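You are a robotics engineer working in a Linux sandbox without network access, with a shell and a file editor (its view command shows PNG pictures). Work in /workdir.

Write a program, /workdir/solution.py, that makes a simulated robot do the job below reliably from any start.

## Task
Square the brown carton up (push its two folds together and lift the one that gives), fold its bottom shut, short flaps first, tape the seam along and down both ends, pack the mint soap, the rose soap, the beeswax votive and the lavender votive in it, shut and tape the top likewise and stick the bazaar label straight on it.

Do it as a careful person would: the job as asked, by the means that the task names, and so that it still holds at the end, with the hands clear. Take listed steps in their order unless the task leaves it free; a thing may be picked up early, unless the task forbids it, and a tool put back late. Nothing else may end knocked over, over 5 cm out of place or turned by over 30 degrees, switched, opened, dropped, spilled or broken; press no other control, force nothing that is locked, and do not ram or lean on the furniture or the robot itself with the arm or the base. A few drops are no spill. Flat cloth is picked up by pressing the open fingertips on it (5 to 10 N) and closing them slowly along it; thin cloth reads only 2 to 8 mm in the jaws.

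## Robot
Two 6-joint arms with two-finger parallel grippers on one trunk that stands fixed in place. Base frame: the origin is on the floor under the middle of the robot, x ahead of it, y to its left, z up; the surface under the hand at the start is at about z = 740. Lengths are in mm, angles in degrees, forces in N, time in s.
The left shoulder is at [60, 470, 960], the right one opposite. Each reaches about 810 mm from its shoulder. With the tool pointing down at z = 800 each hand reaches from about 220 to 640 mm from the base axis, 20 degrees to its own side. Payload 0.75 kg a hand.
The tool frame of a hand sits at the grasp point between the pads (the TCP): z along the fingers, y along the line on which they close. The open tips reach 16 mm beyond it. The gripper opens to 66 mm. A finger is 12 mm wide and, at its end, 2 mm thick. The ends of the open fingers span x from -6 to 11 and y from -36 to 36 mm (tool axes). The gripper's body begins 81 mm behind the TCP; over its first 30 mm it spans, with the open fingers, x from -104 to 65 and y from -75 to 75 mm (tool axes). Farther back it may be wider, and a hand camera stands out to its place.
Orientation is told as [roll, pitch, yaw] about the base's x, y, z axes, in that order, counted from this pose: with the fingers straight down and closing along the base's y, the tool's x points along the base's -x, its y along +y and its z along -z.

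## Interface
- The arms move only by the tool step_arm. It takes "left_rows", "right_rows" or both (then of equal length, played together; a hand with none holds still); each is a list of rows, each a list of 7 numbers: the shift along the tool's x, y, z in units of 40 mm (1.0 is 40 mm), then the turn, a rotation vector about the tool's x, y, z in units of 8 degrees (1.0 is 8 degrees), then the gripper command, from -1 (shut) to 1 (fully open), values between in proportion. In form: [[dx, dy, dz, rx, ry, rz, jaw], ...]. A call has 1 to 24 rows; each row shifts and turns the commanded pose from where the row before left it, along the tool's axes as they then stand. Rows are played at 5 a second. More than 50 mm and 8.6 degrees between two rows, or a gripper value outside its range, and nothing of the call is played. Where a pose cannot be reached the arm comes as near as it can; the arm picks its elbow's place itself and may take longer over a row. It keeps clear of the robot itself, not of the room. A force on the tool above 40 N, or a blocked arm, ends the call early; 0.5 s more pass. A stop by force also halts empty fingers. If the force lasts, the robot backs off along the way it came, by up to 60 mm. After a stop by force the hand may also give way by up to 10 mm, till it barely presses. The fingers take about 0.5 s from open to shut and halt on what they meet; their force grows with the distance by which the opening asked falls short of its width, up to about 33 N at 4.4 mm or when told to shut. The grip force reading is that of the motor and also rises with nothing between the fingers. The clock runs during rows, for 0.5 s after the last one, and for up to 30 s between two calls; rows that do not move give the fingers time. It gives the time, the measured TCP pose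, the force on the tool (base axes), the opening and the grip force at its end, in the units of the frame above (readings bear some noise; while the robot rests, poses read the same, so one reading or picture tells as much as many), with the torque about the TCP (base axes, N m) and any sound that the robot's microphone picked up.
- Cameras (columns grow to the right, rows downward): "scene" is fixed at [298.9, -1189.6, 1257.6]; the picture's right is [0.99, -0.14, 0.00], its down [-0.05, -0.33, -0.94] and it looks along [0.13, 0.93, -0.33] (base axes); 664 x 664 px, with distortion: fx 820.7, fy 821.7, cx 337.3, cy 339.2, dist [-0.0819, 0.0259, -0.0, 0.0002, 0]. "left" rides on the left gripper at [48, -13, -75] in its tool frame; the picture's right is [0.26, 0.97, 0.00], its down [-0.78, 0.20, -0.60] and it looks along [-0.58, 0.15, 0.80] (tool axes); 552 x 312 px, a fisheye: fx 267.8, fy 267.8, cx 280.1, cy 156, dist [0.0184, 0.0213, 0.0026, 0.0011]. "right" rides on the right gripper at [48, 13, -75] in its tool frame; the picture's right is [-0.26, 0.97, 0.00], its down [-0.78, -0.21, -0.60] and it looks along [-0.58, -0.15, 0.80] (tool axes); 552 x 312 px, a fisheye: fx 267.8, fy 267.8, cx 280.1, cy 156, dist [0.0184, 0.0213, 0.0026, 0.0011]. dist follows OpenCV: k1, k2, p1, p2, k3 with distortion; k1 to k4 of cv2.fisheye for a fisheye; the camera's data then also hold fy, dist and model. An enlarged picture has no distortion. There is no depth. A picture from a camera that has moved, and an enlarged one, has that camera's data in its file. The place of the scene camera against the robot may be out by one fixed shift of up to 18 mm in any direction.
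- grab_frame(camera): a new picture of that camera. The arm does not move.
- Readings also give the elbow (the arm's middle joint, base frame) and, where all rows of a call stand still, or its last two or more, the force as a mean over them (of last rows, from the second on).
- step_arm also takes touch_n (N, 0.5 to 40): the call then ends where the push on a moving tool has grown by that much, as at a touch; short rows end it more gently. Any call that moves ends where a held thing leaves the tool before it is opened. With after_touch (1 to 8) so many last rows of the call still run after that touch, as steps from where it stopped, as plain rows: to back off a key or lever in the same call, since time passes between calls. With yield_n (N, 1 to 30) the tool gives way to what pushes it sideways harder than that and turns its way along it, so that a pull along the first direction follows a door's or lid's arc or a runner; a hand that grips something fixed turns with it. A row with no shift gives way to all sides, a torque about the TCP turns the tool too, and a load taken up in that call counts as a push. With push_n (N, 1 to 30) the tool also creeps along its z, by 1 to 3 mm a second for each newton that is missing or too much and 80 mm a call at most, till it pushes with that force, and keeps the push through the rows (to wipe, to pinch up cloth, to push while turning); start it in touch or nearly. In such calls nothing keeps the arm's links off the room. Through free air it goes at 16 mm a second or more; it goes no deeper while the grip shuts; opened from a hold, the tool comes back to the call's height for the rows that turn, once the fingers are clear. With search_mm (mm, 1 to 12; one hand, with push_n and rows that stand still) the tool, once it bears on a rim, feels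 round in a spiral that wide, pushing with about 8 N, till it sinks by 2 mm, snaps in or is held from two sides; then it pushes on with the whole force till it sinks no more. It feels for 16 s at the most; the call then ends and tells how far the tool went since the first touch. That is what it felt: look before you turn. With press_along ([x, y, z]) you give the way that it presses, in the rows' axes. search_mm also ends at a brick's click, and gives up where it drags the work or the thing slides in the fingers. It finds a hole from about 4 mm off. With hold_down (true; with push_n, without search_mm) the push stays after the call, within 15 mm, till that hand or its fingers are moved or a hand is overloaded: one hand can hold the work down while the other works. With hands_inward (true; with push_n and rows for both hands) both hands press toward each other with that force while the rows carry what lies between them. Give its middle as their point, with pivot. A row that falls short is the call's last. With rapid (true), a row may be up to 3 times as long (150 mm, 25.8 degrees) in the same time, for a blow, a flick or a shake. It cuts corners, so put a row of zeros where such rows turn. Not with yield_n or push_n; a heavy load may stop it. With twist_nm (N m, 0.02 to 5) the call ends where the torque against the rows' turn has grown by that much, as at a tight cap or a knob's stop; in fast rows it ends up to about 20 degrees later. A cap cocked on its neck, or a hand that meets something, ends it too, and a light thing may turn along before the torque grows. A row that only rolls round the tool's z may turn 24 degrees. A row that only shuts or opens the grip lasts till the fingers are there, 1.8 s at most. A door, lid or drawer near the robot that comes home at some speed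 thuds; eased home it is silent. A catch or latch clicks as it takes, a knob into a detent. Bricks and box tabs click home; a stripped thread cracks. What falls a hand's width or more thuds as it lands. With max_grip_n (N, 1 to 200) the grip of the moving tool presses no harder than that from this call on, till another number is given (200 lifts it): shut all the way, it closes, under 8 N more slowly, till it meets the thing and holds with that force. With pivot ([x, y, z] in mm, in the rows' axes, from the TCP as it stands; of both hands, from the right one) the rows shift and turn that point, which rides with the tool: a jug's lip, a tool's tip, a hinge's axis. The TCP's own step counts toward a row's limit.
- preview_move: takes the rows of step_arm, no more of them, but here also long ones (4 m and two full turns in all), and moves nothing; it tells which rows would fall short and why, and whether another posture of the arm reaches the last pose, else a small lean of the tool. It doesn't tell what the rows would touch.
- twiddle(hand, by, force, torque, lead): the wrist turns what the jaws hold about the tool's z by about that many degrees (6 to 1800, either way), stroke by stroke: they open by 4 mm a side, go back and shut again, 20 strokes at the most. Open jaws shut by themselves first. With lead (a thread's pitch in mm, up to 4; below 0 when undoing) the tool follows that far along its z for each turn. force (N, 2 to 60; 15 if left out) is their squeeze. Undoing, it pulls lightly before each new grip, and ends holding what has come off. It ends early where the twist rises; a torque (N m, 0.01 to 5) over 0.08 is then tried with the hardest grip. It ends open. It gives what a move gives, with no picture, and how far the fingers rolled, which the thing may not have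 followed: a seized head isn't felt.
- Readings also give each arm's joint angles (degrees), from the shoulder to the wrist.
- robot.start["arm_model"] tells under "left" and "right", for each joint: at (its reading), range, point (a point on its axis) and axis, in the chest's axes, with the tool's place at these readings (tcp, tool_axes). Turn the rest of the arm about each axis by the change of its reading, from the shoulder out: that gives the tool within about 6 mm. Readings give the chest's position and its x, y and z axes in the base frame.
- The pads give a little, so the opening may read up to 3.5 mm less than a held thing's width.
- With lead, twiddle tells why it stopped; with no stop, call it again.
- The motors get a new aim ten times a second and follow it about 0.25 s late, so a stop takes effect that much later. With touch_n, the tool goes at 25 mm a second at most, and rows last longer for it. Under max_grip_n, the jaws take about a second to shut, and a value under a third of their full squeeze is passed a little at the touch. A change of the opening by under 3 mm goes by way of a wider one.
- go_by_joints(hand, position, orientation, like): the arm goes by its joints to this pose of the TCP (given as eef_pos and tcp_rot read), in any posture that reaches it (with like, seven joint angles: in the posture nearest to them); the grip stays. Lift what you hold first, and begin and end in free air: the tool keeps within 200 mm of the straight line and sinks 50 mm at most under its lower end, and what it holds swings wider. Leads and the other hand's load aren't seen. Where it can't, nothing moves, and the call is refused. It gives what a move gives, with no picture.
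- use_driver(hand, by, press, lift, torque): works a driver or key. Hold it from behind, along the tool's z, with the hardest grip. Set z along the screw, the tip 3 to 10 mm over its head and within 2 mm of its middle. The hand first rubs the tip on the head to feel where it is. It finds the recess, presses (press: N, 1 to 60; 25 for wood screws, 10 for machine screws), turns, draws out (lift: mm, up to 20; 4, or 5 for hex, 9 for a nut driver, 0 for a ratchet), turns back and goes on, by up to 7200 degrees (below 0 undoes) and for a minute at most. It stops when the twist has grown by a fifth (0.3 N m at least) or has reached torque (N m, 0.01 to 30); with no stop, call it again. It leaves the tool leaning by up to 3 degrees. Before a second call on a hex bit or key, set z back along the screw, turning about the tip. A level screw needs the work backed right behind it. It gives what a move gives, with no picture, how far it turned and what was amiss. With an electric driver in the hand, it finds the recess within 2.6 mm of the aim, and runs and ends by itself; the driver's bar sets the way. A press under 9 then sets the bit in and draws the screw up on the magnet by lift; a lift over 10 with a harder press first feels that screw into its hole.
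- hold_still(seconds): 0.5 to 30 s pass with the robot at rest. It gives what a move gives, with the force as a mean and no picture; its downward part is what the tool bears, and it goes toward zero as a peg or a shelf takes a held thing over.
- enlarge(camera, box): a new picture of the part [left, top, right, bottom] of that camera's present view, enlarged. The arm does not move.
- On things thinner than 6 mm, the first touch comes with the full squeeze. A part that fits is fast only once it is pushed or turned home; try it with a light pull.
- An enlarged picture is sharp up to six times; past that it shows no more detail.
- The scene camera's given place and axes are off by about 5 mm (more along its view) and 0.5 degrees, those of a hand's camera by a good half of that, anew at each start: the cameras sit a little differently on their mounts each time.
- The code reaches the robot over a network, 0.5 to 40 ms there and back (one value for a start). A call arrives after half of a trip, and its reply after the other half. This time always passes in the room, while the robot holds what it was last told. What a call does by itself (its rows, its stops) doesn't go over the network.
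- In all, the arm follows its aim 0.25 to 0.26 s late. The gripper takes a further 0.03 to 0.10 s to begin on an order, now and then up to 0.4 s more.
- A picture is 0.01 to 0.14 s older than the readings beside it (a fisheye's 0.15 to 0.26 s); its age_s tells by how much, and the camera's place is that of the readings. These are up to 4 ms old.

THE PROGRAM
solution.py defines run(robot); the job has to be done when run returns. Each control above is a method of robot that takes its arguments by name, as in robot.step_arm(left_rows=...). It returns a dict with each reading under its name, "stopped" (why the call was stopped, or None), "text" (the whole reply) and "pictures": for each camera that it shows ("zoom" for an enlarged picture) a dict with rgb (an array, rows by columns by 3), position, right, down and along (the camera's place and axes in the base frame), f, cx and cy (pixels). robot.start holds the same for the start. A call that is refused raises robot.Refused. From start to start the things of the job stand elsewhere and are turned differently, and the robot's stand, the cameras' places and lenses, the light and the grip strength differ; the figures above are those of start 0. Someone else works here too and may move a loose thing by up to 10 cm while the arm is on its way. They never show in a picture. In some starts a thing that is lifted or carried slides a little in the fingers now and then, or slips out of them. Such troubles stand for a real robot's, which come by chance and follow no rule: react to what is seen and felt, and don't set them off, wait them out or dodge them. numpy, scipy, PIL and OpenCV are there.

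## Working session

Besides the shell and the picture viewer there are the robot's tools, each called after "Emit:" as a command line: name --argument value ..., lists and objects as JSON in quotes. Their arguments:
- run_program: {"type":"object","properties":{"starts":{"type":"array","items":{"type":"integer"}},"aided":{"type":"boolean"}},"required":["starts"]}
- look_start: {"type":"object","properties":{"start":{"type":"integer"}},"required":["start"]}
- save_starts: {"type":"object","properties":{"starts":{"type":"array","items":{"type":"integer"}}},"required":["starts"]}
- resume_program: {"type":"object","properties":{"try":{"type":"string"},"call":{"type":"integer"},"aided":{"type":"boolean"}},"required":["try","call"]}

Start 0 reads:
t: 0.0
left_eef_pos: [314.8, 159.9, 1028.4]
left_tcp_rot: [0.6, 0.6, -0.1]
left_wrist_force: [0.1, -0.2, -0.7]
left_torque: [-0.04, -0.01, -0.01]
left_opening: 66.0
left_gripper_force: 0.2
left_joint angles: [50.6, 8.8, 0.0, 84.8, 0.1, 87.2, 50.4]
left_elbow: [128.0, 390.0, 1247.0]
right_eef_pos: [320.1, -148.8, 1052.6]
right_tcp_rot: [-0.7, 0.5, 0.2]
right_wrist_force: [-0.2, -1.3, 0.1]
right_torque: [0.05, -0.01, -0.04]
right_opening: 66.1
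right_gripper_force: 0.1
right_joint angles: [51.0, 11.2, 0.0, 77.0, -0.1, 92.7, 50.8]
right_elbow: [134.6, -377.6, 1243.6]
chest position: [0.1, -0.0, 960.0]
chest axes: [[1.0, -0.0004, 0.0], [0.0004, 1.0, 0.0], [0.0, 0.0, 1.0]]
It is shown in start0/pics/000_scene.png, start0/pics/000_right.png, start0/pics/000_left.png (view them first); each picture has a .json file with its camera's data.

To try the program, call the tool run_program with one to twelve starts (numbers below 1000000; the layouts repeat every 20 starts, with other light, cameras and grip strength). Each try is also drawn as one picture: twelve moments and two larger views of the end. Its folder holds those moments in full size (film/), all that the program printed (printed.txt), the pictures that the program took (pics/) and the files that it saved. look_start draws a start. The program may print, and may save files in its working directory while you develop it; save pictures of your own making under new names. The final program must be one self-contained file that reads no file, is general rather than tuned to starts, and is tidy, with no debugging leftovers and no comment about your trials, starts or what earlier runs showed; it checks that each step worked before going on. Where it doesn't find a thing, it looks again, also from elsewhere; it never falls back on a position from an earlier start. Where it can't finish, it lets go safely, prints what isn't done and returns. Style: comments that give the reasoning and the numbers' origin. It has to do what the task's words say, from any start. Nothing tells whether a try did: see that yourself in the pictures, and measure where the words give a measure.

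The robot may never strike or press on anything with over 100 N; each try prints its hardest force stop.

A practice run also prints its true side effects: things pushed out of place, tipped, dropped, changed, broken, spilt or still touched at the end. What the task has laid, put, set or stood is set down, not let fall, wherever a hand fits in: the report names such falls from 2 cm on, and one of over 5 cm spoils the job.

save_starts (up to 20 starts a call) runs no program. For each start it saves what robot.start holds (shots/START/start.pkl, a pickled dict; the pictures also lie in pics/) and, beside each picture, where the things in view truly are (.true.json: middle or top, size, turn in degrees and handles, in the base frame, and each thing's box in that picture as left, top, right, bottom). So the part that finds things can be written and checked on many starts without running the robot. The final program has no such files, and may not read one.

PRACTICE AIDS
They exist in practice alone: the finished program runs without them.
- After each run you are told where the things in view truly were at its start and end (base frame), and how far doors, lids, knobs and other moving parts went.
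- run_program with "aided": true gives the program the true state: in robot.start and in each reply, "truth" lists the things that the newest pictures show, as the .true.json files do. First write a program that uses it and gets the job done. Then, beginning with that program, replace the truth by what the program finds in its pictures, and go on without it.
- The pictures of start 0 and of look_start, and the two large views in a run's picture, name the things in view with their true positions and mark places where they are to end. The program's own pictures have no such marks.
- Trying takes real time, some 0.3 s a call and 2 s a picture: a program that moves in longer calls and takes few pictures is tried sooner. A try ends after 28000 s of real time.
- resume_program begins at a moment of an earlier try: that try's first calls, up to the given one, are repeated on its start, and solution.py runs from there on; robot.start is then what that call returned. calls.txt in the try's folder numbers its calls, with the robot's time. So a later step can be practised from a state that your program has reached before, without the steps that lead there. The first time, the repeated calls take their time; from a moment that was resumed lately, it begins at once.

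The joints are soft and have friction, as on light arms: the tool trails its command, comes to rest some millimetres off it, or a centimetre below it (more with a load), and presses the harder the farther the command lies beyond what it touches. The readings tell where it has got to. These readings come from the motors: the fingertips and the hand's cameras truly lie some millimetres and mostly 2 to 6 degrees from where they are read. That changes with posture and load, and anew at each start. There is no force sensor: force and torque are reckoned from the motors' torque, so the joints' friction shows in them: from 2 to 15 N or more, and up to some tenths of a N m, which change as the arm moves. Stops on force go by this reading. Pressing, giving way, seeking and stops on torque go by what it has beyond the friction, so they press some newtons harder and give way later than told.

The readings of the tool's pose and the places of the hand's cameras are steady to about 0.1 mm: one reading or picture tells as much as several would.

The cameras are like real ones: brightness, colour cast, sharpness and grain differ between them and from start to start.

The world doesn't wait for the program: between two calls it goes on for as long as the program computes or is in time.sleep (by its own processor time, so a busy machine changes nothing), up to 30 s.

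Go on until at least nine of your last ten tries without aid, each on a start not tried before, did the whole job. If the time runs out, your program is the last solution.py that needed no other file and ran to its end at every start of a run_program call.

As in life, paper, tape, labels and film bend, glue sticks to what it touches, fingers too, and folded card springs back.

```bash
cd /workdir; ls -laR . | head -50; cat start0/pics/*.json; nproc; free -g; python3 -V
```

```text
.:
total 16
drwxr-xr-x  4 agent agent 4096 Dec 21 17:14 .
drwxr-xr-x 22 root  root  4096 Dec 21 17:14 ..
drwxr-xr-x  2 agent agent 4096 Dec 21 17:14 pics
drwxr-xr-x  3 agent agent 4096 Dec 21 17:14 start0

./pics:
total 8
drwxr-xr-x 2 agent agent 4096 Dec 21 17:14 .
drwxr-xr-x 4 agent agent 4096 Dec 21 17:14 ..

./start0:
total 12
drwxr-xr-x 3 agent agent 4096 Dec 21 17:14 .
drwxr-xr-x 4 agent agent 4096 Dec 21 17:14 ..
drwxr-xr-x 2 agent agent 4096 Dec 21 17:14 pics

./start0/pics:
total 1040
drwxr-xr-x 2 agent agent   4096 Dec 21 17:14 .
drwxr-xr-x 3 agent agent   4096 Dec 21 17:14 ..
-rw-r--r-- 1 agent agent    271 Jan  1  1970 000_left.json
-rw-r--r-- 1 agent agent 244500 Jan  1  1970 000_left.png
-rw-r--r-- 1 agent agent    271 Jan  1  1970 000_right.json
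-rw-r--r-- 1 agent agent 229947 Jan  1  1970 000_right.png
-rw-r--r-- 1 agent agent    274 Jan  1  1970 000_scene.json
-rw-r--r-- 1 agent agent 561470 Jan  1  1970 000_scene.png
{"position": [267.4, 146.6, 1103.3], "right": [-0.2529, 0.9674, 0.0139], "down": [0.7817, 0.1958, 0.5922], "along": [0.5702, 0.1607, -0.8057], "f": 267.8, "cx": 280.1, "cy": 156.0, "fy": 267.8, "dist": [0.0184, 0.0213, 0.0026, 0.0011], "model": "fisheye", "age_s": 0.208}{"position": [272.5, -135.7, 1128.2], "right": [0.2536, 0.9672, -0.0133], "down": [0.78, -0.1964, 0.5941], "along": [0.572, -0.1611, -0.8042], "f": 267.8, "cx": 280.1, "cy": 156.0, "fy": 267.8, "dist": [0.0184, 0.0213, 0.0026, 0.0011], "model": "fisheye", "age_s": 0.256}{"position": [298.9, -1189.6, 1257.6], "right": [0.9907, -0.1361, 0.0], "down": [-0.0454, -0.3305, -0.9427], "along": [0.1283, 0.9339, -0.3336], "f": 820.7, "cx": 337.3, "cy": 339.2, "fy": 821.7, "dist": [-0.0819, 0.0259, -0.0, 0.0002, 0], "model": "radial", "age_s": 0.074}2
               total        used        free      shared  buff/cache   available
Mem:               3           0           3           0           0           3
Swap:              0           0           0
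Python 3.13.15
```

View /workdir/start0/pics/000_scene.png

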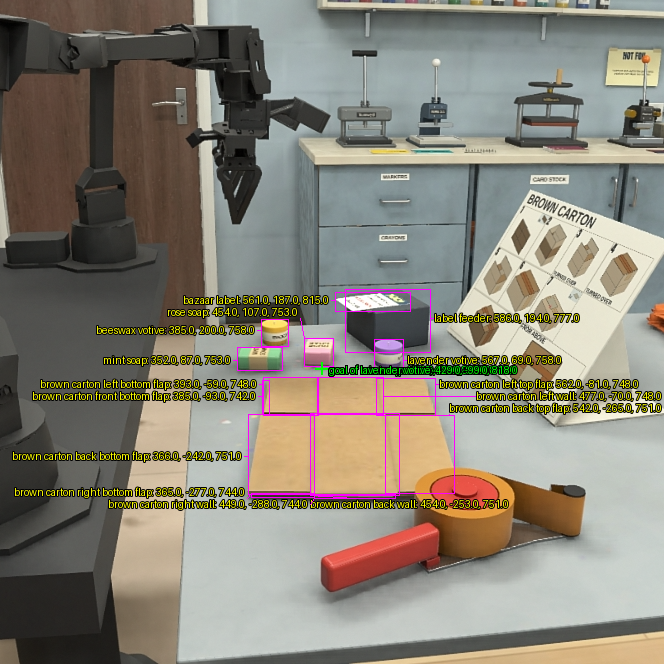

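View /workdir/start0/pics/000_left.png

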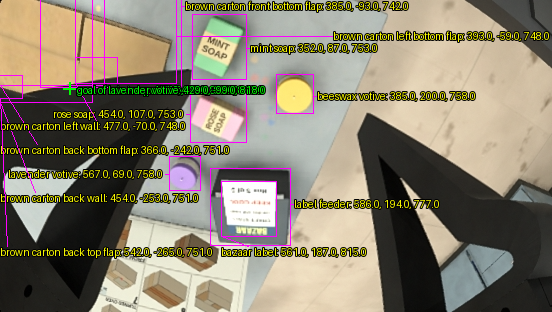

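View /workdir/start0/pics/000_right.png

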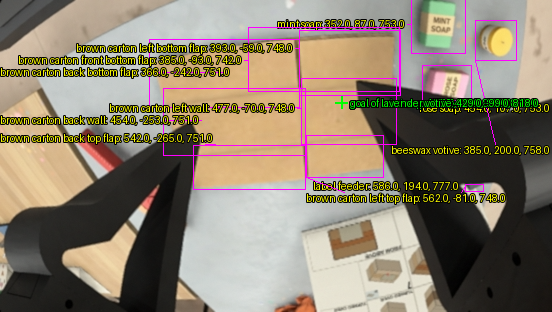

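Emit:
save_starts --starts '[0,1,2,3,4,5,6,7,8,9,10,11,12,13,14,15,16,17,18,19]'

```text
shots/0: start.pkl, pics/000_scene.true.json, pics/000_right.true.json, pics/000_left.true.json
shots/1: start.pkl, pics/000_scene.true.json, pics/000_right.true.json, pics/000_left.true.json
shots/2: start.pkl, pics/000_scene.true.json, pics/000_right.true.json, pics/000_left.true.json
shots/3: start.pkl, pics/000_scene.true.json, pics/000_right.true.json, pics/000_left.true.json
shots/4: start.pkl, pics/000_scene.true.json, pics/000_right.true.json, pics/000_left.true.json
shots/5: start.pkl, pics/000_scene.true.json, pics/000_right.true.json, pics/000_left.true.json
shots/6: start.pkl, pics/000_scene.true.json, pics/000_right.true.json, pics/000_left.true.json
shots/7: start.pkl, pics/000_scene.true.json, pics/000_right.true.json, pics/000_left.true.json
shots/8: start.pkl, pics/000_scene.true.json, pics/000_right.true.json, pics/000_left.true.json
shots/9: start.pkl, pics/000_scene.true.json, pics/000_right.true.json, pics/000_left.true.json
shots/10: start.pkl, pics/000_scene.true.json, pics/000_right.true.json, pics/000_left.true.json
shots/11: start.pkl, pics/000_scene.true.json, pics/000_right.true.json, pics/000_left.true.json
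shots/12: start.pkl, pics/000_scene.true.json, pics/000_right.true.json, pics/000_left.true.json
shots/13: start.pkl, pics/000_scene.true.json, pics/000_right.true.json, pics/000_left.true.json
shots/14: start.pkl, pics/000_scene.true.json, pics/000_right.true.json, pics/000_left.true.json
shots/15: start.pkl, pics/000_scene.true.json, pics/000_right.true.json, pics/000_left.true.json
shots/16: start.pkl, pics/000_scene.true.json, pics/000_right.true.json, pics/000_left.true.json
shots/17: start.pkl, pics/000_scene.true.json, pics/000_right.true.json, pics/000_left.true.json
shots/18: start.pkl, pics/000_scene.true.json, pics/000_right.true.json, pics/000_left.true.json
shots/19: start.pkl, pics/000_scene.true.json, pics/000_right.true.json, pics/000_left.true.json
```

```bash
cd /workdir; ls -la shots/0 shots/0/pics; cat shots/0/pics/000_scene.true.json; echo; python3 -c "
import pickle
d=pickle.load(open('shots/0/start.pkl','rb'))
for k,v in d.items():
    if k=='pictures':
        for c,p in v.items(): print(c,{a:(b.shape if hasattr(b,'shape') and b.size>20 else b) for a,b in p.items()})
    else: print(k,repr(v))
"
```

```text
shots/0:
total 2320
drwxr-xr-x  3 agent agent    4096 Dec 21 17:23 .
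drwxr-xr-x 22 agent agent    4096 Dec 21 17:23 ..
drwxr-xr-x  2 agent agent    4096 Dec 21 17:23 pics
-rw-r--r--  1 agent agent 2360955 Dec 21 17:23 start.pkl

shots/0/pics:
total 1016
drwxr-xr-x 2 agent agent   4096 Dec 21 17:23 .
drwxr-xr-x 3 agent agent   4096 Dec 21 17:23 ..
-rw-r--r-- 1 agent agent    271 Jan  1  1970 000_left.json
-rw-r--r-- 1 agent agent 227802 Jan  1  1970 000_left.png
-rw-r--r-- 1 agent agent   3246 Jan  1  1970 000_left.true.json
-rw-r--r-- 1 agent agent    271 Jan  1  1970 000_right.json
-rw-r--r-- 1 agent agent 216454 Jan  1  1970 000_right.png
-rw-r--r-- 1 agent agent   3224 Jan  1  1970 000_right.true.json
-rw-r--r-- 1 agent agent    274 Jan  1  1970 000_scene.json
-rw-r--r-- 1 agent agent 558065 Jan  1  1970 000_scene.png
-rw-r--r-- 1 agent agent   3352 Jan  1  1970 000_scene.true.json
{"time_s": 0.0, "things": [{"name": "mint soap", "centre": [352.0, 87.0, 753.0], "size": [46.0, 70.0, 26.0], "yaw": 80.0, "tilt": 0, "foot_top_z": [740.0, 766.0], "box": [237, 347, 282, 370]}, {"name": "brown carton inside", "top": [429.0, -99.0, 818.0], "size": [208.0, 138.0], "yaw": -97.0}, {"name": "rose soap", "centre": [454.0, 107.0, 753.0], "size": [46.0, 70.0, 26.0], "yaw": 168.0, "tilt": 0, "foot_top_z": [740.0, 766.0], "box": [304, 338, 333, 366]}, {"name": "beeswax votive", "centre": [385.0, 200.0, 758.0], "size": [48.0, 48.0, 36.0], "yaw": 64.0, "tilt": 0, "foot_top_z": [740.0, 776.0], "box": [261, 319, 288, 346]}, {"name": "lavender votive", "centre": [567.0, 69.0, 758.0], "size": [48.0, 48.0, 36.0], "yaw": 111.0, "tilt": 0, "foot_top_z": [740.0, 776.0], "box": [374, 339, 403, 369]}, {"name": "bazaar label", "centre": [561.0, 187.0, 815.0], "size": [76.0, 114.0, 0.0], "yaw": -75.0, "tilt": 0, "foot_top_z": [814.0, 816.0], "box": [335, 292, 410, 311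]}, {"name": "brown carton back bottom flap", "centre": [366.0, -242.0, 751.0], "handles": [[331.0, -273.0, 751.0]], "moves": "turns", "axis": [-0.13, -0.99, 0.0], "pivot": [403.0, -247.0, 751.0], "now": 0.0, "shut_open": [90.0, 0.0], "box": [248, 414, 314, 494]}, {"name": "brown carton front bottom flap", "centre": [385.0, -93.0, 742.0], "handles": [[360.0, -54.0, 742.0]], "moves": "turns", "axis": [0.13, 0.99, 0.0], "pivot": [423.0, -98.0, 742.0], "now": 0.0, "shut_open": [90.0, 0.0], "box": [262, 380, 269, 414]}, {"name": "brown carton left bottom flap", "centre": [393.0, -59.0, 748.0], "handles": [[360.0, -79.0, 749.0]], "moves": "turns", "axis": [-0.13, -0.99, 0.03], "pivot": [431.0, -64.0, 748.0], "now": 0.0, "shut_open": [90.0, 0.0], "box": [263, 377, 318, 415]}, {"name": "brown carton right bottom flap", "centre": [365.0, -277.0, 744.0], "handles": [[338.0, -250.0, 744.0]], "moves": "turns", "axis": [0.13, 0.99, -0.03], "pivot": [403.0, -282.0, 744.0], "now": -0.0, "shut_open": [90.0, 0.0], "box": [251, 493, 314, 497]}, {"name": "brown carton back wall", "centre": [454.0, -253.0, 751.0], "moves": "turns", "axis": [-0.99, 0.13, 0.0], "pivot": [440.0, -362.0, 749.0], "now": 178.0, "shut_open": [90.0, 0.0], "box": [310, 413, 399, 495]}, {"name": "brown carton left wall", "centre": [477.0, -70.0, 748.0], "moves": "turns", "axis": [-0.99, 0.13, 0.0], "pivot": [468.0, -144.0, 749.0], "now": 2.0, "shut_open": [90.0, 0.0], "box": [317, 377, 383, 414]}, {"name": "brown carton right wall", "centre": [449.0, -288.0, 744.0], "moves": "turns", "axis": [-0.99, 0.13, 0.0], "pivot": [459.0, -214.0, 743.0], "now": 2.0, "shut_open": [90.0, 0.0], "box": [314, 494, 395, 498]}, {"name": "label feeder", "centre": [586.0, 194.0, 777.0], "size": [120.0, 118.0, 75.0], "yaw": -75.0, "tilt":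 0, "foot_top_z": [740.0, 815.0], "box": [345, 289, 430, 352]}, {"name": "brown carton back top flap", "centre": [542.0, -265.0, 751.0], "handles": [[571.0, -268.0, 751.0]], "moves": "turns", "axis": [0.13, 0.99, 0.0], "pivot": [504.0, -260.0, 751.0], "now": 0.0, "shut_open": [90.0, 0.0], "box": [385, 415, 454, 493]}, {"name": "brown carton left top flap", "centre": [562.0, -81.0, 748.0], "handles": [[591.0, -84.0, 748.0]], "moves": "turns", "axis": [0.13, 0.99, -0.03], "pivot": [524.0, -76.0, 748.0], "now": 0.0, "shut_open": [90.0, 0.0], "box": [376, 378, 435, 415]}]}
stopped None
text 't: 0.0\nleft_eef_pos: [314.8, 159.9, 1028.4]\nleft_tcp_rot: [0.6, 0.6, -0.1]\nleft_wrist_force: [0.1, -0.2, -0.7]\nleft_torque: [-0.04, -0.01, -0.01]\nleft_opening: 66.0\nleft_gripper_force: 0.2\nleft_joint angles: [50.6, 8.8, 0.0, 84.8, 0.1, 87.2, 50.4]\nleft_elbow: [128.0, 390.0, 1247.0]\nright_eef_pos: [320.1, -148.8, 1052.6]\nright_tcp_rot: [-0.7, 0.5, 0.2]\nright_wrist_force: [-0.2, -1.3, 0.1]\nright_torque: [0.05, -0.01, -0.04]\nright_opening: 66.1\nright_gripper_force: 0.1\nright_joint angles: [51.0, 11.2, 0.0, 77.0, -0.1, 92.7, 50.8]\nright_elbow: [134.6, -377.6, 1243.6]\nchest position: [0.1, -0.0, 960.0]\nchest axes: [[1.0, -0.0004, 0.0], [0.0004, 1.0, 0.0], [0.0, 0.0, 1.0]]'
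t 0.0
left_eef_pos [314.8, 159.9, 1028.4]
left_tcp_rot [0.6, 0.6, -0.1]
left_wrist_force [0.1, -0.2, -0.7]
left_torque [-0.04, -0.01, -0.01]
left_opening 66.0
left_gripper_force 0.2
left_joint angles [50.6, 8.8, 0.0, 84.8, 0.1, 87.2, 50.4]
left_elbow [128.0, 390.0, 1247.0]
right_eef_pos [320.1, -148.8, 1052.6]
right_tcp_rot [-0.7, 0.5, 0.2]
right_wrist_force [-0.2, -1.3, 0.1]
right_torque [0.05, -0.01, -0.04]
right_opening 66.1
right_gripper_force 0.1
right_joint angles [51.0, 11.2, 0.0, 77.0, -0.1, 92.7, 50.8]
right_elbow [134.6, -377.6, 1243.6]
chest position [0.1, -0.0, 960.0]
chest axes [[1.0, -0.0004, 0.0], [0.0004, 1.0, 0.0], [0.0, 0.0, 1.0]]
scene {'position': array([  298.9, -1189.6,  1257.6]), 'right': array([ 0.9907, -0.1361,  0.    ]), 'down': array([-0.0454, -0.3305, -0.9427]), 'along': array([ 0.1283,  0.9339, -0.3336]), 'f': 820.7, 'cx': 337.3, 'cy': 339.2, 'fy': 821.7, 'dist': array([-0.0819,  0.0259, -0.    ,  0.0002,  0.    ]), 'model': 'radial', 'age_s': 0.074, 'rgb': (664, 664, 3)}
right {'position': array([ 272.5, -135.7, 1128.2]), 'right': array([ 0.2536,  0.9672, -0.0133]), 'down': array([ 0.78  , -0.1964,  0.5941]), 'along': array([ 0.572 , -0.1611, -0.8042]), 'f': 267.8, 'cx': 280.1, 'cy': 156.0, 'fy': 267.8, 'dist': array([0.0184, 0.0213, 0.0026, 0.0011]), 'model': 'fisheye', 'age_s': 0.256, 'rgb': (312, 552, 3)}
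left {'position': array([ 267.4,  146.6, 1103.3]), 'right': array([-0.2529,  0.9674,  0.0139]), 'down': array([0.7817, 0.1958, 0.5922]), 'along': array([ 0.5702,  0.1607, -0.8057]), 'f': 267.8, 'cx': 280.1, 'cy': 156.0, 'fy': 267.8, 'dist': array([0.0184, 0.0213, 0.0026, 0.0011]), 'model': 'fisheye', 'age_s': 0.208, 'rgb': (312, 552, 3)}
arm_model {'left': {'at': [50.55, 8.85, 0.0, 84.82, 0.11, 87.25, 50.38], 'range': [[-175.0, 175.0], [-104.0, 70.0], [0.0, 0.0], [2.0, 178.0], [-175.0, 175.0], [-105.0, 126.0], [-175.0, 175.0]], 'point': [[60.0, 470.0, -48.0], [60.0, 470.0, 0.0], [60.0, 470.0, 0.0], [126.7, 388.9, 287.3], [253.5, 234.8, 274.5], [316.9, 157.7, 268.1], [315.7, 158.9, 163.4]], 'axis': [[0.0, 0.0, -1.0], [0.7722, 0.6354, 0.0], [0.0, 0.0, 0.0], [0.7722, 0.6354, 0.0], [-0.6341, 0.7706, 0.0639], [0.7721, 0.6355, -0.002], [0.0116, -0.0111, 0.9999]], 'slides': [False, False, False, False, False, False, False], 'tcp': [314.7, 159.9, 68.4], 'tool_axes': [[-0.9999, 0.0021, 0.0109], [0.0022, 0.9999, 0.011], [-0.0108, 0.0111, -0.9999]]}, 'right': {'at': [51.01, 11.22, 0.0, 76.95, -0.06, 92.73, 50.78], 'range': [[-175.0, 175.0], [-104.0, 70.0], [0.0, 0.0], [2.0, 178.0], [-175.0, 175.0], [-105.0, 126.0], [-175.0, 175.0]], 'point': [[60.0, -470.0, -48.1], [60.0, -470.0, 0.0], [60.0, -470.0, 0.0], [133.5, -379.2, 282.7], [259.2, -223.9, 289.1], [322.1, -146.2, 292.3], [321.2, -147.5, 187.5]], 'axis': [[0.0, 0.0, 1.0], [-0.7773, 0.6291, 0.0], [0.0, 0.0, 0.0], [-0.7773, 0.6291, 0.0], [0.6288, 0.7769, 0.032], [-0.7773, 0.6292, -0.001], [-0.009, -0.0127, -0.9999]], 'slides': [False, False, False, False, False, False, False], 'tcp': [320.4, -148.7, 92.6], 'tool_axes': [[-1.0, -0.0032, 0.0083], [-0.0033, 0.9999, -0.0127], [-0.0082, -0.0127, -0.9999]]}}
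```

```bash
cd /workdir; python3 -c "
import json
for s in range(20):
    seen={}
    for c in ['scene','left','right']:
        for t in json.load(open(f'shots/{s}/pics/000_{c}.true.json'))['things']:
            seen[t['name']]=t
    print('---',s)
    for n,t in sorted(seen.items()):
        if s<2 or not ('flap' in n or 'wall' in n):
            print('  ',n,{k:v for k,v in t.items() if k not in('name','box','tilt')})
"
python3 -c "
from PIL import Image
for k in range(0,20,6):
    W=Image.new('RGB',(664*3,664*2))
    for i in range(6):
        if k+i<20: W.paste(Image.open(f'shots/{k+i}/pics/000_scene.png'),(664*(i%3),664*(i//3)))
    W.save(f'pics/m{k}.png')
"
```

```text
--- 0
   bazaar label {'centre': [561.0, 187.0, 815.0], 'size': [76.0, 114.0, 0.0], 'yaw': -75.0, 'foot_top_z': [814.0, 816.0]}
   beeswax votive {'centre': [385.0, 200.0, 758.0], 'size': [48.0, 48.0, 36.0], 'yaw': 64.0, 'foot_top_z': [740.0, 776.0]}
   brown carton back bottom flap {'centre': [366.0, -242.0, 751.0], 'handles': [[331.0, -273.0, 751.0]], 'moves': 'turns', 'axis': [-0.13, -0.99, 0.0], 'pivot': [403.0, -247.0, 751.0], 'now': 0.0, 'shut_open': [90.0, 0.0]}
   brown carton back top flap {'centre': [542.0, -265.0, 751.0], 'handles': [[571.0, -268.0, 751.0]], 'moves': 'turns', 'axis': [0.13, 0.99, 0.0], 'pivot': [504.0, -260.0, 751.0], 'now': 0.0, 'shut_open': [90.0, 0.0]}
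   brown carton back wall {'centre': [454.0, -253.0, 751.0], 'moves': 'turns', 'axis': [-0.99, 0.13, 0.0], 'pivot': [440.0, -362.0, 749.0], 'now': 178.0, 'shut_open': [90.0, 0.0]}
   brown carton front bottom flap {'centre': [385.0, -93.0, 742.0], 'handles': [[360.0, -54.0, 742.0]], 'moves': 'turns', 'axis': [0.13, 0.99, 0.0], 'pivot': [423.0, -98.0, 742.0], 'now': 0.0, 'shut_open': [90.0, 0.0]}
   brown carton inside {'top': [429.0, -99.0, 818.0], 'size': [208.0, 138.0], 'yaw': -97.0}
   brown carton left bottom flap {'centre': [393.0, -59.0, 748.0], 'handles': [[360.0, -79.0, 749.0]], 'moves': 'turns', 'axis': [-0.13, -0.99, 0.03], 'pivot': [431.0, -64.0, 748.0], 'now': 0.0, 'shut_open': [90.0, 0.0]}
   brown carton left top flap {'centre': [562.0, -81.0, 748.0], 'handles': [[591.0, -84.0, 748.0]], 'moves': 'turns', 'axis': [0.13, 0.99, -0.03], 'pivot': [524.0, -76.0, 748.0], 'now': 0.0, 'shut_open': [90.0, 0.0]}
   brown carton left wall {'centre': [477.0, -70.0, 748.0], 'moves': 'turns', 'axis': [-0.99, 0.13, 0.0], 'pivot': [468.0, -144.0, 749.0], 'now': 2.0, 'shut_open': [90.0, 0.0]}
   brown carton right bottom flap {'centre': [365.0, -277.0, 744.0], 'handles': [[338.0, -250.0, 744.0]], 'moves': 'turns', 'axis': [0.13, 0.99, -0.03], 'pivot': [403.0, -282.0, 744.0], 'now': -0.0, 'shut_open': [90.0, 0.0]}
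   brown carton right wall {'centre': [449.0, -288.0, 744.0], 'moves': 'turns', 'axis': [-0.99, 0.13, 0.0], 'pivot': [459.0, -214.0, 743.0], 'now': 2.0, 'shut_open': [90.0, 0.0]}
   label feeder {'centre': [586.0, 194.0, 777.0], 'size': [120.0, 118.0, 75.0], 'yaw': -75.0, 'foot_top_z': [740.0, 815.0]}
   lavender votive {'centre': [567.0, 69.0, 758.0], 'size': [48.0, 48.0, 36.0], 'yaw': 111.0, 'foot_top_z': [740.0, 776.0]}
   mint soap {'centre': [352.0, 87.0, 753.0], 'size': [46.0, 70.0, 26.0], 'yaw': 80.0, 'foot_top_z': [740.0, 766.0]}
   rose soap {'centre': [454.0, 107.0, 753.0], 'size': [46.0, 70.0, 26.0], 'yaw': 168.0, 'foot_top_z': [740.0, 766.0]}
--- 1
   bazaar label {'centre': [571.0, 117.0, 815.0], 'size': [76.0, 114.0, 0.0], 'yaw': -86.0, 'foot_top_z': [814.0, 816.0]}
   beeswax votive {'centre': [461.0, 15.0, 758.0], 'size': [48.0, 48.0, 36.0], 'yaw': 168.0, 'foot_top_z': [740.0, 776.0]}
   brown carton {'centre': [381.0, -147.0, 742.0], 'size': [220.0, 101.0, 4.0], 'yaw': -97.0, 'foot_top_z': [740.0, 743.0]}
   brown carton back bottom flap {'centre': [274.0, -285.0, 751.0], 'handles': [[240.0, -317.0, 751.0]], 'moves': 'turns', 'axis': [-0.12, -0.99, 0.0], 'pivot': [312.0, -289.0, 751.0], 'now': 0.0, 'shut_open': [90.0, 0.0]}
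   brown carton back top flap {'centre': [451.0, -307.0, 751.0], 'handles': [[480.0, -310.0, 751.0]], 'moves': 'turns', 'axis': [0.12, 0.99, 0.0], 'pivot': [413.0, -302.0, 751.0], 'now': 0.0, 'shut_open': [90.0, 0.0]}
   brown carton back wall {'centre': [363.0, -296.0, 751.0], 'moves': 'turns', 'axis': [-0.99, 0.12, 0.0], 'pivot': [349.0, -405.0, 749.0], 'now': 178.0, 'shut_open': [90.0, 0.0]}
   brown carton front bottom flap {'centre': [293.0, -136.0, 742.0], 'handles': [[268.0, -97.0, 742.0]], 'moves': 'turns', 'axis': [0.12, 0.99, 0.0], 'pivot': [331.0, -141.0, 742.0], 'now': 0.0, 'shut_open': [90.0, 0.0]}
   brown carton front top flap {'centre': [469.0, -158.0, 742.0], 'handles': [[499.0, -161.0, 742.0]], 'moves': 'turns', 'axis': [-0.12, -0.99, 0.0], 'pivot': [431.0, -153.0, 742.0], 'now': 0.0, 'shut_open': [90.0, 0.0]}
   brown carton inside {'top': [337.0, -141.0, 818.0], 'size': [208.0, 138.0], 'yaw': -97.0}
   brown carton left bottom flap {'centre': [301.0, -102.0, 748.0], 'handles': [[268.0, -122.0, 749.0]], 'moves': 'turns', 'axis': [-0.12, -0.99, 0.03], 'pivot': [339.0, -106.0, 748.0], 'now': 0.0, 'shut_open': [90.0, 0.0]}
   brown carton left top flap {'centre': [470.0, -122.0, 748.0], 'handles': [[499.0, -126.0, 748.0]], 'moves': 'turns', 'axis': [0.12, 0.99, -0.03], 'pivot': [432.0, -118.0, 748.0], 'now': 0.0, 'shut_open': [90.0, 0.0]}
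   brown carton left wall {'centre': [385.0, -112.0, 748.0], 'moves': 'turns', 'axis': [-0.99, 0.12, 0.0], 'pivot': [376.0, -187.0, 749.0], 'now': 2.0, 'shut_open': [90.0, 0.0]}
   label feeder {'centre': [597.0, 119.0, 777.0], 'size': [120.0, 118.0, 75.0], 'yaw': -86.0, 'foot_top_z': [740.0, 815.0]}
   lavender votive {'centre': [427.0, 91.0, 758.0], 'size': [48.0, 48.0, 36.0], 'yaw': 20.0, 'foot_top_z': [740.0, 776.0]}
   mint soap {'centre': [339.0, 46.0, 753.0], 'size': [46.0, 70.0, 26.0], 'yaw': 58.0, 'foot_top_z': [740.0, 766.0]}
   rose soap {'centre': [600.0, -125.0, 753.0], 'size': [46.0, 70.0, 26.0], 'yaw': 38.0, 'foot_top_z': [740.0, 766.0]}
--- 2
   bazaar label {'centre': [592.0, 201.0, 815.0], 'size': [76.0, 114.0, 0.0], 'yaw': -86.0, 'foot_top_z': [814.0, 816.0]}
   beeswax votive {'centre': [492.0, 93.0, 758.0], 'size': [48.0, 48.0, 36.0], 'yaw': -67.0, 'foot_top_z': [740.0, 776.0]}
   brown carton inside {'top': [445.0, -126.0, 818.0], 'size': [208.0, 138.0], 'yaw': -109.0}
   lavender votive {'centre': [605.0, 75.0, 758.0], 'size': [48.0, 48.0, 36.0], 'yaw': 20.0, 'foot_top_z': [740.0, 776.0]}
   mint soap {'centre': [350.0, 62.0, 753.0], 'size': [46.0, 70.0, 26.0], 'yaw': 69.0, 'foot_top_z': [740.0, 766.0]}
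   rose soap {'centre': [384.0, 198.0, 753.0], 'size': [46.0, 70.0, 26.0], 'yaw': 153.0, 'foot_top_z': [740.0, 766.0]}
--- 3
   bazaar label {'centre': [629.0, 44.0, 815.0], 'size': [76.0, 114.0, 0.0], 'yaw': -83.0, 'foot_top_z': [814.0, 816.0]}
   beeswax votive {'centre': [340.0, 112.0, 758.0], 'size': [48.0, 48.0, 36.0], 'yaw': -119.0, 'foot_top_z': [740.0, 776.0]}
   brown carton {'centre': [448.0, -230.0, 742.0], 'size': [220.0, 101.0, 4.0], 'yaw': -56.0, 'foot_top_z': [740.0, 743.0]}
   brown carton inside {'top': [411.0, -255.0, 818.0], 'size': [208.0, 138.0], 'yaw': -56.0}
   lavender votive {'centre': [480.0, -2.0, 758.0], 'size': [48.0, 48.0, 36.0], 'yaw': 153.0, 'foot_top_z': [740.0, 776.0]}
   mint soap {'centre': [624.0, -140.0, 753.0], 'size': [46.0, 70.0, 26.0], 'yaw': -44.0, 'foot_top_z': [740.0, 766.0]}
   rose soap {'centre': [412.0, 90.0, 753.0], 'size': [46.0, 70.0, 26.0], 'yaw': 178.0, 'foot_top_z': [740.0, 766.0]}
--- 4
   bazaar label {'centre': [591.0, 126.0, 815.0], 'size': [76.0, 114.0, 0.0], 'yaw': -84.0, 'foot_top_z': [814.0, 816.0]}
   beeswax votive {'centre': [362.0, 176.0, 758.0], 'size': [48.0, 48.0, 36.0], 'yaw': 75.0, 'foot_top_z': [740.0, 776.0]}
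   brown carton {'centre': [424.0, -181.0, 742.0], 'size': [220.0, 101.0, 4.0], 'yaw': -81.0, 'foot_top_z': [740.0, 743.0]}
   brown carton inside {'top': [379.0, -188.0, 818.0], 'size': [208.0, 138.0], 'yaw': -81.0}
   lavender votive {'centre': [588.0, -55.0, 758.0], 'size': [48.0, 48.0, 36.0], 'yaw': 166.0, 'foot_top_z': [740.0, 776.0]}
   mint soap {'centre': [400.0, 5.0, 753.0], 'size': [46.0, 70.0, 26.0], 'yaw': -169.0, 'foot_top_z': [740.0, 766.0]}
   rose soap {'centre': [498.0, 144.0, 753.0], 'size': [46.0, 70.0, 26.0], 'yaw': 17.0, 'foot_top_z': [740.0, 766.0]}
--- 5
   bazaar label {'centre': [574.0, 112.0, 815.0], 'size': [76.0, 114.0, 0.0], 'yaw': -99.0, 'foot_top_z': [814.0, 816.0]}
   beeswax votive {'centre': [422.0, 37.0, 758.0], 'size': [48.0, 48.0, 36.0], 'yaw': -78.0, 'foot_top_z': [740.0, 776.0]}
   brown carton {'centre': [430.0, -169.0, 742.0], 'size': [220.0, 101.0, 4.0], 'yaw': -91.0, 'foot_top_z': [740.0, 743.0]}
   brown carton inside {'top': [386.0, -168.0, 818.0], 'size': [208.0, 138.0], 'yaw': -91.0}
   label feeder {'centre': [599.0, 108.0, 777.0], 'size': [120.0, 118.0, 75.0], 'yaw': -99.0, 'foot_top_z': [740.0, 815.0]}
   lavender votive {'centre': [557.0, -18.0, 758.0], 'size': [48.0, 48.0, 36.0], 'yaw': 31.0, 'foot_top_z': [740.0, 776.0]}
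   mint soap {'centre': [305.0, 54.0, 753.0], 'size': [46.0, 70.0, 26.0], 'yaw': 81.0, 'foot_top_z': [740.0, 766.0]}
   rose soap {'centre': [446.0, 185.0, 753.0], 'size': [46.0, 70.0, 26.0], 'yaw': 91.0, 'foot_top_z': [740.0, 766.0]}
--- 6
   bazaar label {'centre': [625.0, 70.0, 815.0], 'size': [76.0, 114.0, 0.0], 'yaw': -90.0, 'foot_top_z': [814.0, 816.0]}
   beeswax votive {'centre': [319.0, 124.0, 758.0], 'size': [48.0, 48.0, 36.0], 'yaw': -165.0, 'foot_top_z': [740.0, 776.0]}
   brown carton {'centre': [460.0, -200.0, 742.0], 'size': [220.0, 101.0, 4.0], 'yaw': -90.0, 'foot_top_z': [740.0, 743.0]}
   brown carton inside {'top': [415.0, -200.0, 818.0], 'size': [208.0, 138.0], 'yaw': -90.0}
   label feeder {'centre': [651.0, 70.0, 777.0], 'size': [120.0, 118.0, 75.0], 'yaw': -90.0, 'foot_top_z': [740.0, 815.0]}
   lavender votive {'centre': [343.0, -8.0, 758.0], 'size': [48.0, 48.0, 36.0], 'yaw': 25.0, 'foot_top_z': [740.0, 776.0]}
   mint soap {'centre': [486.0, -53.0, 753.0], 'size': [46.0, 70.0, 26.0], 'yaw': -88.0, 'foot_top_z': [740.0, 766.0]}
   rose soap {'centre': [516.0, 127.0, 753.0], 'size': [46.0, 70.0, 26.0], 'yaw': 97.0, 'foot_top_z': [740.0, 766.0]}
--- 7
   bazaar label {'centre': [535.0, 99.0, 815.0], 'size': [76.0, 114.0, 0.0], 'yaw': -101.0, 'foot_top_z': [814.0, 816.0]}
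   beeswax votive {'centre': [394.0, 236.0, 758.0], 'size': [48.0, 48.0, 36.0], 'yaw': -138.0, 'foot_top_z': [740.0, 776.0]}
   brown carton {'centre': [423.0, -139.0, 742.0], 'size': [220.0, 101.0, 4.0], 'yaw': -78.0, 'foot_top_z': [740.0, 743.0]}
   brown carton inside {'top': [379.0, -148.0, 818.0], 'size': [208.0, 138.0], 'yaw': -78.0}
   label feeder {'centre': [560.0, 94.0, 777.0], 'size': [120.0, 118.0, 75.0], 'yaw': -101.0, 'foot_top_z': [740.0, 815.0]}
   lavender votive {'centre': [431.0, 33.0, 758.0], 'size': [48.0, 48.0, 36.0], 'yaw': -157.0, 'foot_top_z': [740.0, 776.0]}
   mint soap {'centre': [397.0, 140.0, 753.0], 'size': [46.0, 70.0, 26.0], 'yaw': -68.0, 'foot_top_z': [740.0, 766.0]}
   rose soap {'centre': [605.0, 219.0, 753.0], 'size': [46.0, 70.0, 26.0], 'yaw': 108.0, 'foot_top_z': [740.0, 766.0]}
--- 8
   bazaar label {'centre': [644.0, 117.0, 815.0], 'size': [76.0, 114.0, 0.0], 'yaw': -76.0, 'foot_top_z': [814.0, 816.0]}
   beeswax votive {'centre': [393.0, 113.0, 758.0], 'size': [48.0, 48.0, 36.0], 'yaw': -170.0, 'foot_top_z': [740.0, 776.0]}
   brown carton {'centre': [454.0, -125.0, 742.0], 'size': [220.0, 101.0, 4.0], 'yaw': -65.0, 'foot_top_z': [740.0, 743.0]}
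   brown carton inside {'top': [413.0, -144.0, 818.0], 'size': [208.0, 138.0], 'yaw': -65.0}
   lavender votive {'centre': [483.0, 77.0, 758.0], 'size': [48.0, 48.0, 36.0], 'yaw': 166.0, 'foot_top_z': [740.0, 776.0]}
   mint soap {'centre': [392.0, 204.0, 753.0], 'size': [46.0, 70.0, 26.0], 'yaw': 61.0, 'foot_top_z': [740.0, 766.0]}
   rose soap {'centre': [517.0, 201.0, 753.0], 'size': [46.0, 70.0, 26.0], 'yaw': -69.0, 'foot_top_z': [740.0, 766.0]}
--- 9
   bazaar label {'centre': [586.0, -47.0, 815.0], 'size': [76.0, 114.0, 0.0], 'yaw': -85.0, 'foot_top_z': [814.0, 816.0]}
   beeswax votive {'centre': [345.0, 120.0, 758.0], 'size': [48.0, 48.0, 36.0], 'yaw': -22.0, 'foot_top_z': [740.0, 776.0]}
   brown carton {'centre': [346.0, -242.0, 742.0], 'size': [220.0, 101.0, 4.0], 'yaw': -87.0, 'foot_top_z': [740.0, 743.0]}
   brown carton inside {'top': [302.0, -244.0, 818.0], 'size': [208.0, 138.0], 'yaw': -87.0}
   label feeder {'centre': [612.0, -44.0, 777.0], 'size': [120.0, 118.0, 75.0], 'yaw': -85.0, 'foot_top_z': [740.0, 815.0]}
   lavender votive {'centre': [355.0, -53.0, 758.0], 'size': [48.0, 48.0, 36.0], 'yaw': 12.0, 'foot_top_z': [740.0, 776.0]}
   mint soap {'centre': [367.0, 30.0, 753.0], 'size': [46.0, 70.0, 26.0], 'yaw': -105.0, 'foot_top_z': [740.0, 766.0]}
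   rose soap {'centre': [467.0, 64.0, 753.0], 'size': [46.0, 70.0, 26.0], 'yaw': 93.0, 'foot_top_z': [740.0, 766.0]}
--- 10
   bazaar label {'centre': [567.0, 125.0, 815.0], 'size': [76.0, 114.0, 0.0], 'yaw': -90.0, 'foot_top_z': [814.0, 816.0]}
   beeswax votive {'centre': [550.0, 10.0, 758.0], 'size': [48.0, 48.0, 36.0], 'yaw': 175.0, 'foot_top_z': [740.0, 776.0]}
   brown carton {'centre': [439.0, -146.0, 742.0], 'size': [220.0, 101.0, 4.0], 'yaw': -93.0, 'foot_top_z': [740.0, 743.0]}
   brown carton inside {'top': [395.0, -144.0, 818.0], 'size': [208.0, 138.0], 'yaw': -93.0}
   label feeder {'centre': [593.0, 125.0, 777.0], 'size': [120.0, 118.0, 75.0], 'yaw': -90.0, 'foot_top_z': [740.0, 815.0]}
   lavender votive {'centre': [460.0, 52.0, 758.0], 'size': [48.0, 48.0, 36.0], 'yaw': 46.0, 'foot_top_z': [740.0, 776.0]}
   mint soap {'centre': [297.0, 37.0, 753.0], 'size': [46.0, 70.0, 26.0], 'yaw': 89.0, 'foot_top_z': [740.0, 766.0]}
   rose soap {'centre': [410.0, 147.0, 753.0], 'size': [46.0, 70.0, 26.0], 'yaw': 34.0, 'foot_top_z': [740.0, 766.0]}
--- 11
   bazaar label {'centre': [543.0, 151.0, 815.0], 'size': [76.0, 114.0, 0.0], 'yaw': -96.0, 'foot_top_z': [814.0, 816.0]}
   beeswax votive {'centre': [417.0, 96.0, 758.0], 'size': [48.0, 48.0, 36.0], 'yaw': 5.0, 'foot_top_z': [740.0, 776.0]}
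   brown carton {'centre': [458.0, -155.0, 742.0], 'size': [220.0, 101.0, 4.0], 'yaw': -62.0, 'foot_top_z': [740.0, 743.0]}
   brown carton inside {'top': [419.0, -176.0, 818.0], 'size': [208.0, 138.0], 'yaw': -62.0}
   label feeder {'centre': [569.0, 148.0, 777.0], 'size': [120.0, 118.0, 75.0], 'yaw': -96.0, 'foot_top_z': [740.0, 815.0]}
   lavender votive {'centre': [491.0, 15.0, 758.0], 'size': [48.0, 48.0, 36.0], 'yaw': -50.0, 'foot_top_z': [740.0, 776.0]}
   mint soap {'centre': [301.0, -13.0, 753.0], 'size': [46.0, 70.0, 26.0], 'yaw': 81.0, 'foot_top_z': [740.0, 766.0]}
   rose soap {'centre': [318.0, 83.0, 753.0], 'size': [46.0, 70.0, 26.0], 'yaw': -128.0, 'foot_top_z': [740.0, 766.0]}
--- 12
   bazaar label {'centre': [625.0, 170.0, 815.0], 'size': [76.0, 114.0, 0.0], 'yaw': -90.0, 'foot_top_z': [814.0, 816.0]}
   beeswax votive {'centre': [345.0, 150.0, 758.0], 'size': [48.0, 48.0, 36.0], 'yaw': 126.0, 'foot_top_z': [740.0, 776.0]}
   brown carton {'centre': [460.0, -100.0, 742.0], 'size': [220.0, 101.0, 4.0], 'yaw': -90.0, 'foot_top_z': [740.0, 743.0]}
   brown carton inside {'top': [415.0, -100.0, 818.0], 'size': [208.0, 138.0], 'yaw': -90.0}
   label feeder {'centre': [651.0, 170.0, 777.0], 'size': [120.0, 118.0, 75.0], 'yaw': -90.0, 'foot_top_z': [740.0, 815.0]}
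   lavender votive {'centre': [619.0, 51.0, 758.0], 'size': [48.0, 48.0, 36.0], 'yaw': 103.0, 'foot_top_z': [740.0, 776.0]}
   mint soap {'centre': [523.0, 79.0, 753.0], 'size': [46.0, 70.0, 26.0], 'yaw': 117.0, 'foot_top_z': [740.0, 766.0]}
   rose soap {'centre': [494.0, 236.0, 753.0], 'size': [46.0, 70.0, 26.0], 'yaw': -41.0, 'foot_top_z': [740.0, 766.0]}
--- 13
   bazaar label {'centre': [625.0, 220.0, 815.0], 'size': [76.0, 114.0, 0.0], 'yaw': -90.0, 'foot_top_z': [814.0, 816.0]}
   beeswax votive {'centre': [401.0, 97.0, 758.0], 'size': [48.0, 48.0, 36.0], 'yaw': 82.0, 'foot_top_z': [740.0, 776.0]}
   brown carton {'centre': [460.0, -50.0, 742.0], 'size': [220.0, 101.0, 4.0], 'yaw': -90.0, 'foot_top_z': [740.0, 743.0]}
   brown carton inside {'top': [415.0, -50.0, 818.0], 'size': [208.0, 138.0], 'yaw': -90.0}
   label feeder {'centre': [651.0, 220.0, 777.0], 'size': [120.0, 118.0, 75.0], 'yaw': -90.0, 'foot_top_z': [740.0, 815.0]}
   lavender votive {'centre': [643.0, 102.0, 758.0], 'size': [48.0, 48.0, 36.0], 'yaw': 173.0, 'foot_top_z': [740.0, 776.0]}
   mint soap {'centre': [413.0, 246.0, 753.0], 'size': [46.0, 70.0, 26.0], 'yaw': -174.0, 'foot_top_z': [740.0, 766.0]}
   rose soap {'centre': [516.0, 263.0, 753.0], 'size': [46.0, 70.0, 26.0], 'yaw': -86.0, 'foot_top_z': [740.0, 766.0]}
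--- 14
   bazaar label {'centre': [642.0, 61.0, 815.0], 'size': [76.0, 114.0, 0.0], 'yaw': -65.0, 'foot_top_z': [814.0, 816.0]}
   beeswax votive {'centre': [348.0, 116.0, 758.0], 'size': [48.0, 48.0, 36.0], 'yaw': 92.0, 'foot_top_z': [740.0, 776.0]}
   brown carton {'centre': [486.0, -129.0, 742.0], 'size': [220.0, 101.0, 4.0], 'yaw': -82.0, 'foot_top_z': [740.0, 743.0]}
   brown carton inside {'top': [442.0, -135.0, 818.0], 'size': [208.0, 138.0], 'yaw': -82.0}
   lavender votive {'centre': [439.0, 173.0, 758.0], 'size': [48.0, 48.0, 36.0], 'yaw': 180.0, 'foot_top_z': [740.0, 776.0]}
   mint soap {'centre': [468.0, 55.0, 753.0], 'size': [46.0, 70.0, 26.0], 'yaw': 26.0, 'foot_top_z': [740.0, 766.0]}
   rose soap {'centre': [546.0, 148.0, 753.0], 'size': [46.0, 70.0, 26.0], 'yaw': 175.0, 'foot_top_z': [740.0, 766.0]}
--- 15
   bazaar label {'centre': [600.0, -71.0, 815.0], 'size': [76.0, 114.0, 0.0], 'yaw': -99.0, 'foot_top_z': [814.0, 816.0]}
   beeswax votive {'centre': [333.0, 92.0, 758.0], 'size': [48.0, 48.0, 36.0], 'yaw': 117.0, 'foot_top_z': [740.0, 776.0]}
   brown carton {'centre': [402.0, -270.0, 742.0], 'size': [220.0, 101.0, 4.0], 'yaw': -34.0, 'foot_top_z': [740.0, 743.0]}
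   brown carton inside {'top': [377.0, -307.0, 818.0], 'size': [208.0, 138.0], 'yaw': -34.0}
   label feeder {'centre': [626.0, -75.0, 777.0], 'size': [120.0, 118.0, 75.0], 'yaw': -99.0, 'foot_top_z': [740.0, 815.0]}
   lavender votive {'centre': [470.0, 17.0, 758.0], 'size': [48.0, 48.0, 36.0], 'yaw': 130.0, 'foot_top_z': [740.0, 776.0]}
   mint soap {'centre': [321.0, -82.0, 753.0], 'size': [46.0, 70.0, 26.0], 'yaw': -178.0, 'foot_top_z': [740.0, 766.0]}
   rose soap {'centre': [332.0, 4.0, 753.0], 'size': [46.0, 70.0, 26.0], 'yaw': -114.0, 'foot_top_z': [740.0, 766.0]}
--- 16
   bazaar label {'centre': [651.0, 159.0, 815.0], 'size': [76.0, 114.0, 0.0], 'yaw': -89.0, 'foot_top_z': [814.0, 816.0]}
   beeswax votive {'centre': [394.0, 234.0, 758.0], 'size': [48.0, 48.0, 36.0], 'yaw': -167.0, 'foot_top_z': [740.0, 776.0]}
   brown carton {'centre': [373.0, -52.0, 742.0], 'size': [220.0, 101.0, 4.0], 'yaw': -85.0, 'foot_top_z': [740.0, 743.0]}
   brown carton inside {'top': [329.0, -56.0, 818.0], 'size': [208.0, 138.0], 'yaw': -85.0}
   label feeder {'centre': [677.0, 159.0, 777.0], 'size': [120.0, 118.0, 75.0], 'yaw': -89.0, 'foot_top_z': [740.0, 815.0]}
   lavender votive {'centre': [544.0, 163.0, 758.0], 'size': [48.0, 48.0, 36.0], 'yaw': 50.0, 'foot_top_z': [740.0, 776.0]}
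   mint soap {'centre': [372.0, 142.0, 753.0], 'size': [46.0, 70.0, 26.0], 'yaw': 148.0, 'foot_top_z': [740.0, 766.0]}
   rose soap {'centre': [482.0, 272.0, 753.0], 'size': [46.0, 70.0, 26.0], 'yaw': -118.0, 'foot_top_z': [740.0, 766.0]}
--- 17
   bazaar label {'centre': [593.0, 203.0, 815.0], 'size': [76.0, 114.0, 0.0], 'yaw': -71.0, 'foot_top_z': [814.0, 816.0]}
   beeswax votive {'centre': [380.0, 184.0, 758.0], 'size': [48.0, 48.0, 36.0], 'yaw': 60.0, 'foot_top_z': [740.0, 776.0]}
   brown carton {'centre': [391.0, -79.0, 742.0], 'size': [220.0, 101.0, 4.0], 'yaw': -80.0, 'foot_top_z': [740.0, 743.0]}
   brown carton inside {'top': [347.0, -87.0, 818.0], 'size': [208.0, 138.0], 'yaw': -80.0}
   label feeder {'centre': [618.0, 212.0, 777.0], 'size': [120.0, 118.0, 75.0], 'yaw': -71.0, 'foot_top_z': [740.0, 815.0]}
   lavender votive {'centre': [396.0, 111.0, 758.0], 'size': [48.0, 48.0, 36.0], 'yaw': -87.0, 'foot_top_z': [740.0, 776.0]}
   mint soap {'centre': [576.0, 30.0, 753.0], 'size': [46.0, 70.0, 26.0], 'yaw': 157.0, 'foot_top_z': [740.0, 766.0]}
   rose soap {'centre': [450.0, 274.0, 753.0], 'size': [46.0, 70.0, 26.0], 'yaw': -162.0, 'foot_top_z': [740.0, 766.0]}
--- 18
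   bazaar label {'centre': [586.0, 134.0, 815.0], 'size': [76.0, 114.0, 0.0], 'yaw': -86.0, 'foot_top_z': [814.0, 816.0]}
   beeswax votive {'centre': [554.0, 19.0, 758.0], 'size': [48.0, 48.0, 36.0], 'yaw': -124.0, 'foot_top_z': [740.0, 776.0]}
   brown carton {'centre': [393.0, -150.0, 742.0], 'size': [220.0, 101.0, 4.0], 'yaw': -86.0, 'foot_top_z': [740.0, 743.0]}
   brown carton inside {'top': [348.0, -153.0, 818.0], 'size': [208.0, 138.0], 'yaw': -86.0}
   lavender votive {'centre': [617.0, -90.0, 758.0], 'size': [48.0, 48.0, 36.0], 'yaw': 57.0, 'foot_top_z': [740.0, 776.0]}
   mint soap {'centre': [375.0, 32.0, 753.0], 'size': [46.0, 70.0, 26.0], 'yaw': 33.0, 'foot_top_z': [740.0, 766.0]}
   rose soap {'centre': [478.0, 136.0, 753.0], 'size': [46.0, 70.0, 26.0], 'yaw': -128.0, 'foot_top_z': [740.0, 766.0]}
--- 19
   bazaar label {'centre': [641.0, 73.0, 815.0], 'size': [76.0, 114.0, 0.0], 'yaw': -92.0, 'foot_top_z': [814.0, 816.0]}
   beeswax votive {'centre': [357.0, 83.0, 758.0], 'size': [48.0, 48.0, 36.0], 'yaw': 157.0, 'foot_top_z': [740.0, 776.0]}
   brown carton {'centre': [520.0, -223.0, 742.0], 'size': [220.0, 101.0, 4.0], 'yaw': -105.0, 'foot_top_z': [740.0, 743.0]}
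   brown carton inside {'top': [477.0, -211.0, 818.0], 'size': [208.0, 138.0], 'yaw': -105.0}
   lavender votive {'centre': [434.0, 30.0, 758.0], 'size': [48.0, 48.0, 36.0], 'yaw': 81.0, 'foot_top_z': [740.0, 776.0]}
   mint soap {'centre': [351.0, -91.0, 753.0], 'size': [46.0, 70.0, 26.0], 'yaw': 123.0, 'foot_top_z': [740.0, 766.0]}
   rose soap {'centre': [468.0, 143.0, 753.0], 'size': [46.0, 70.0, 26.0], 'yaw': -95.0, 'foot_top_z': [740.0, 766.0]}
```

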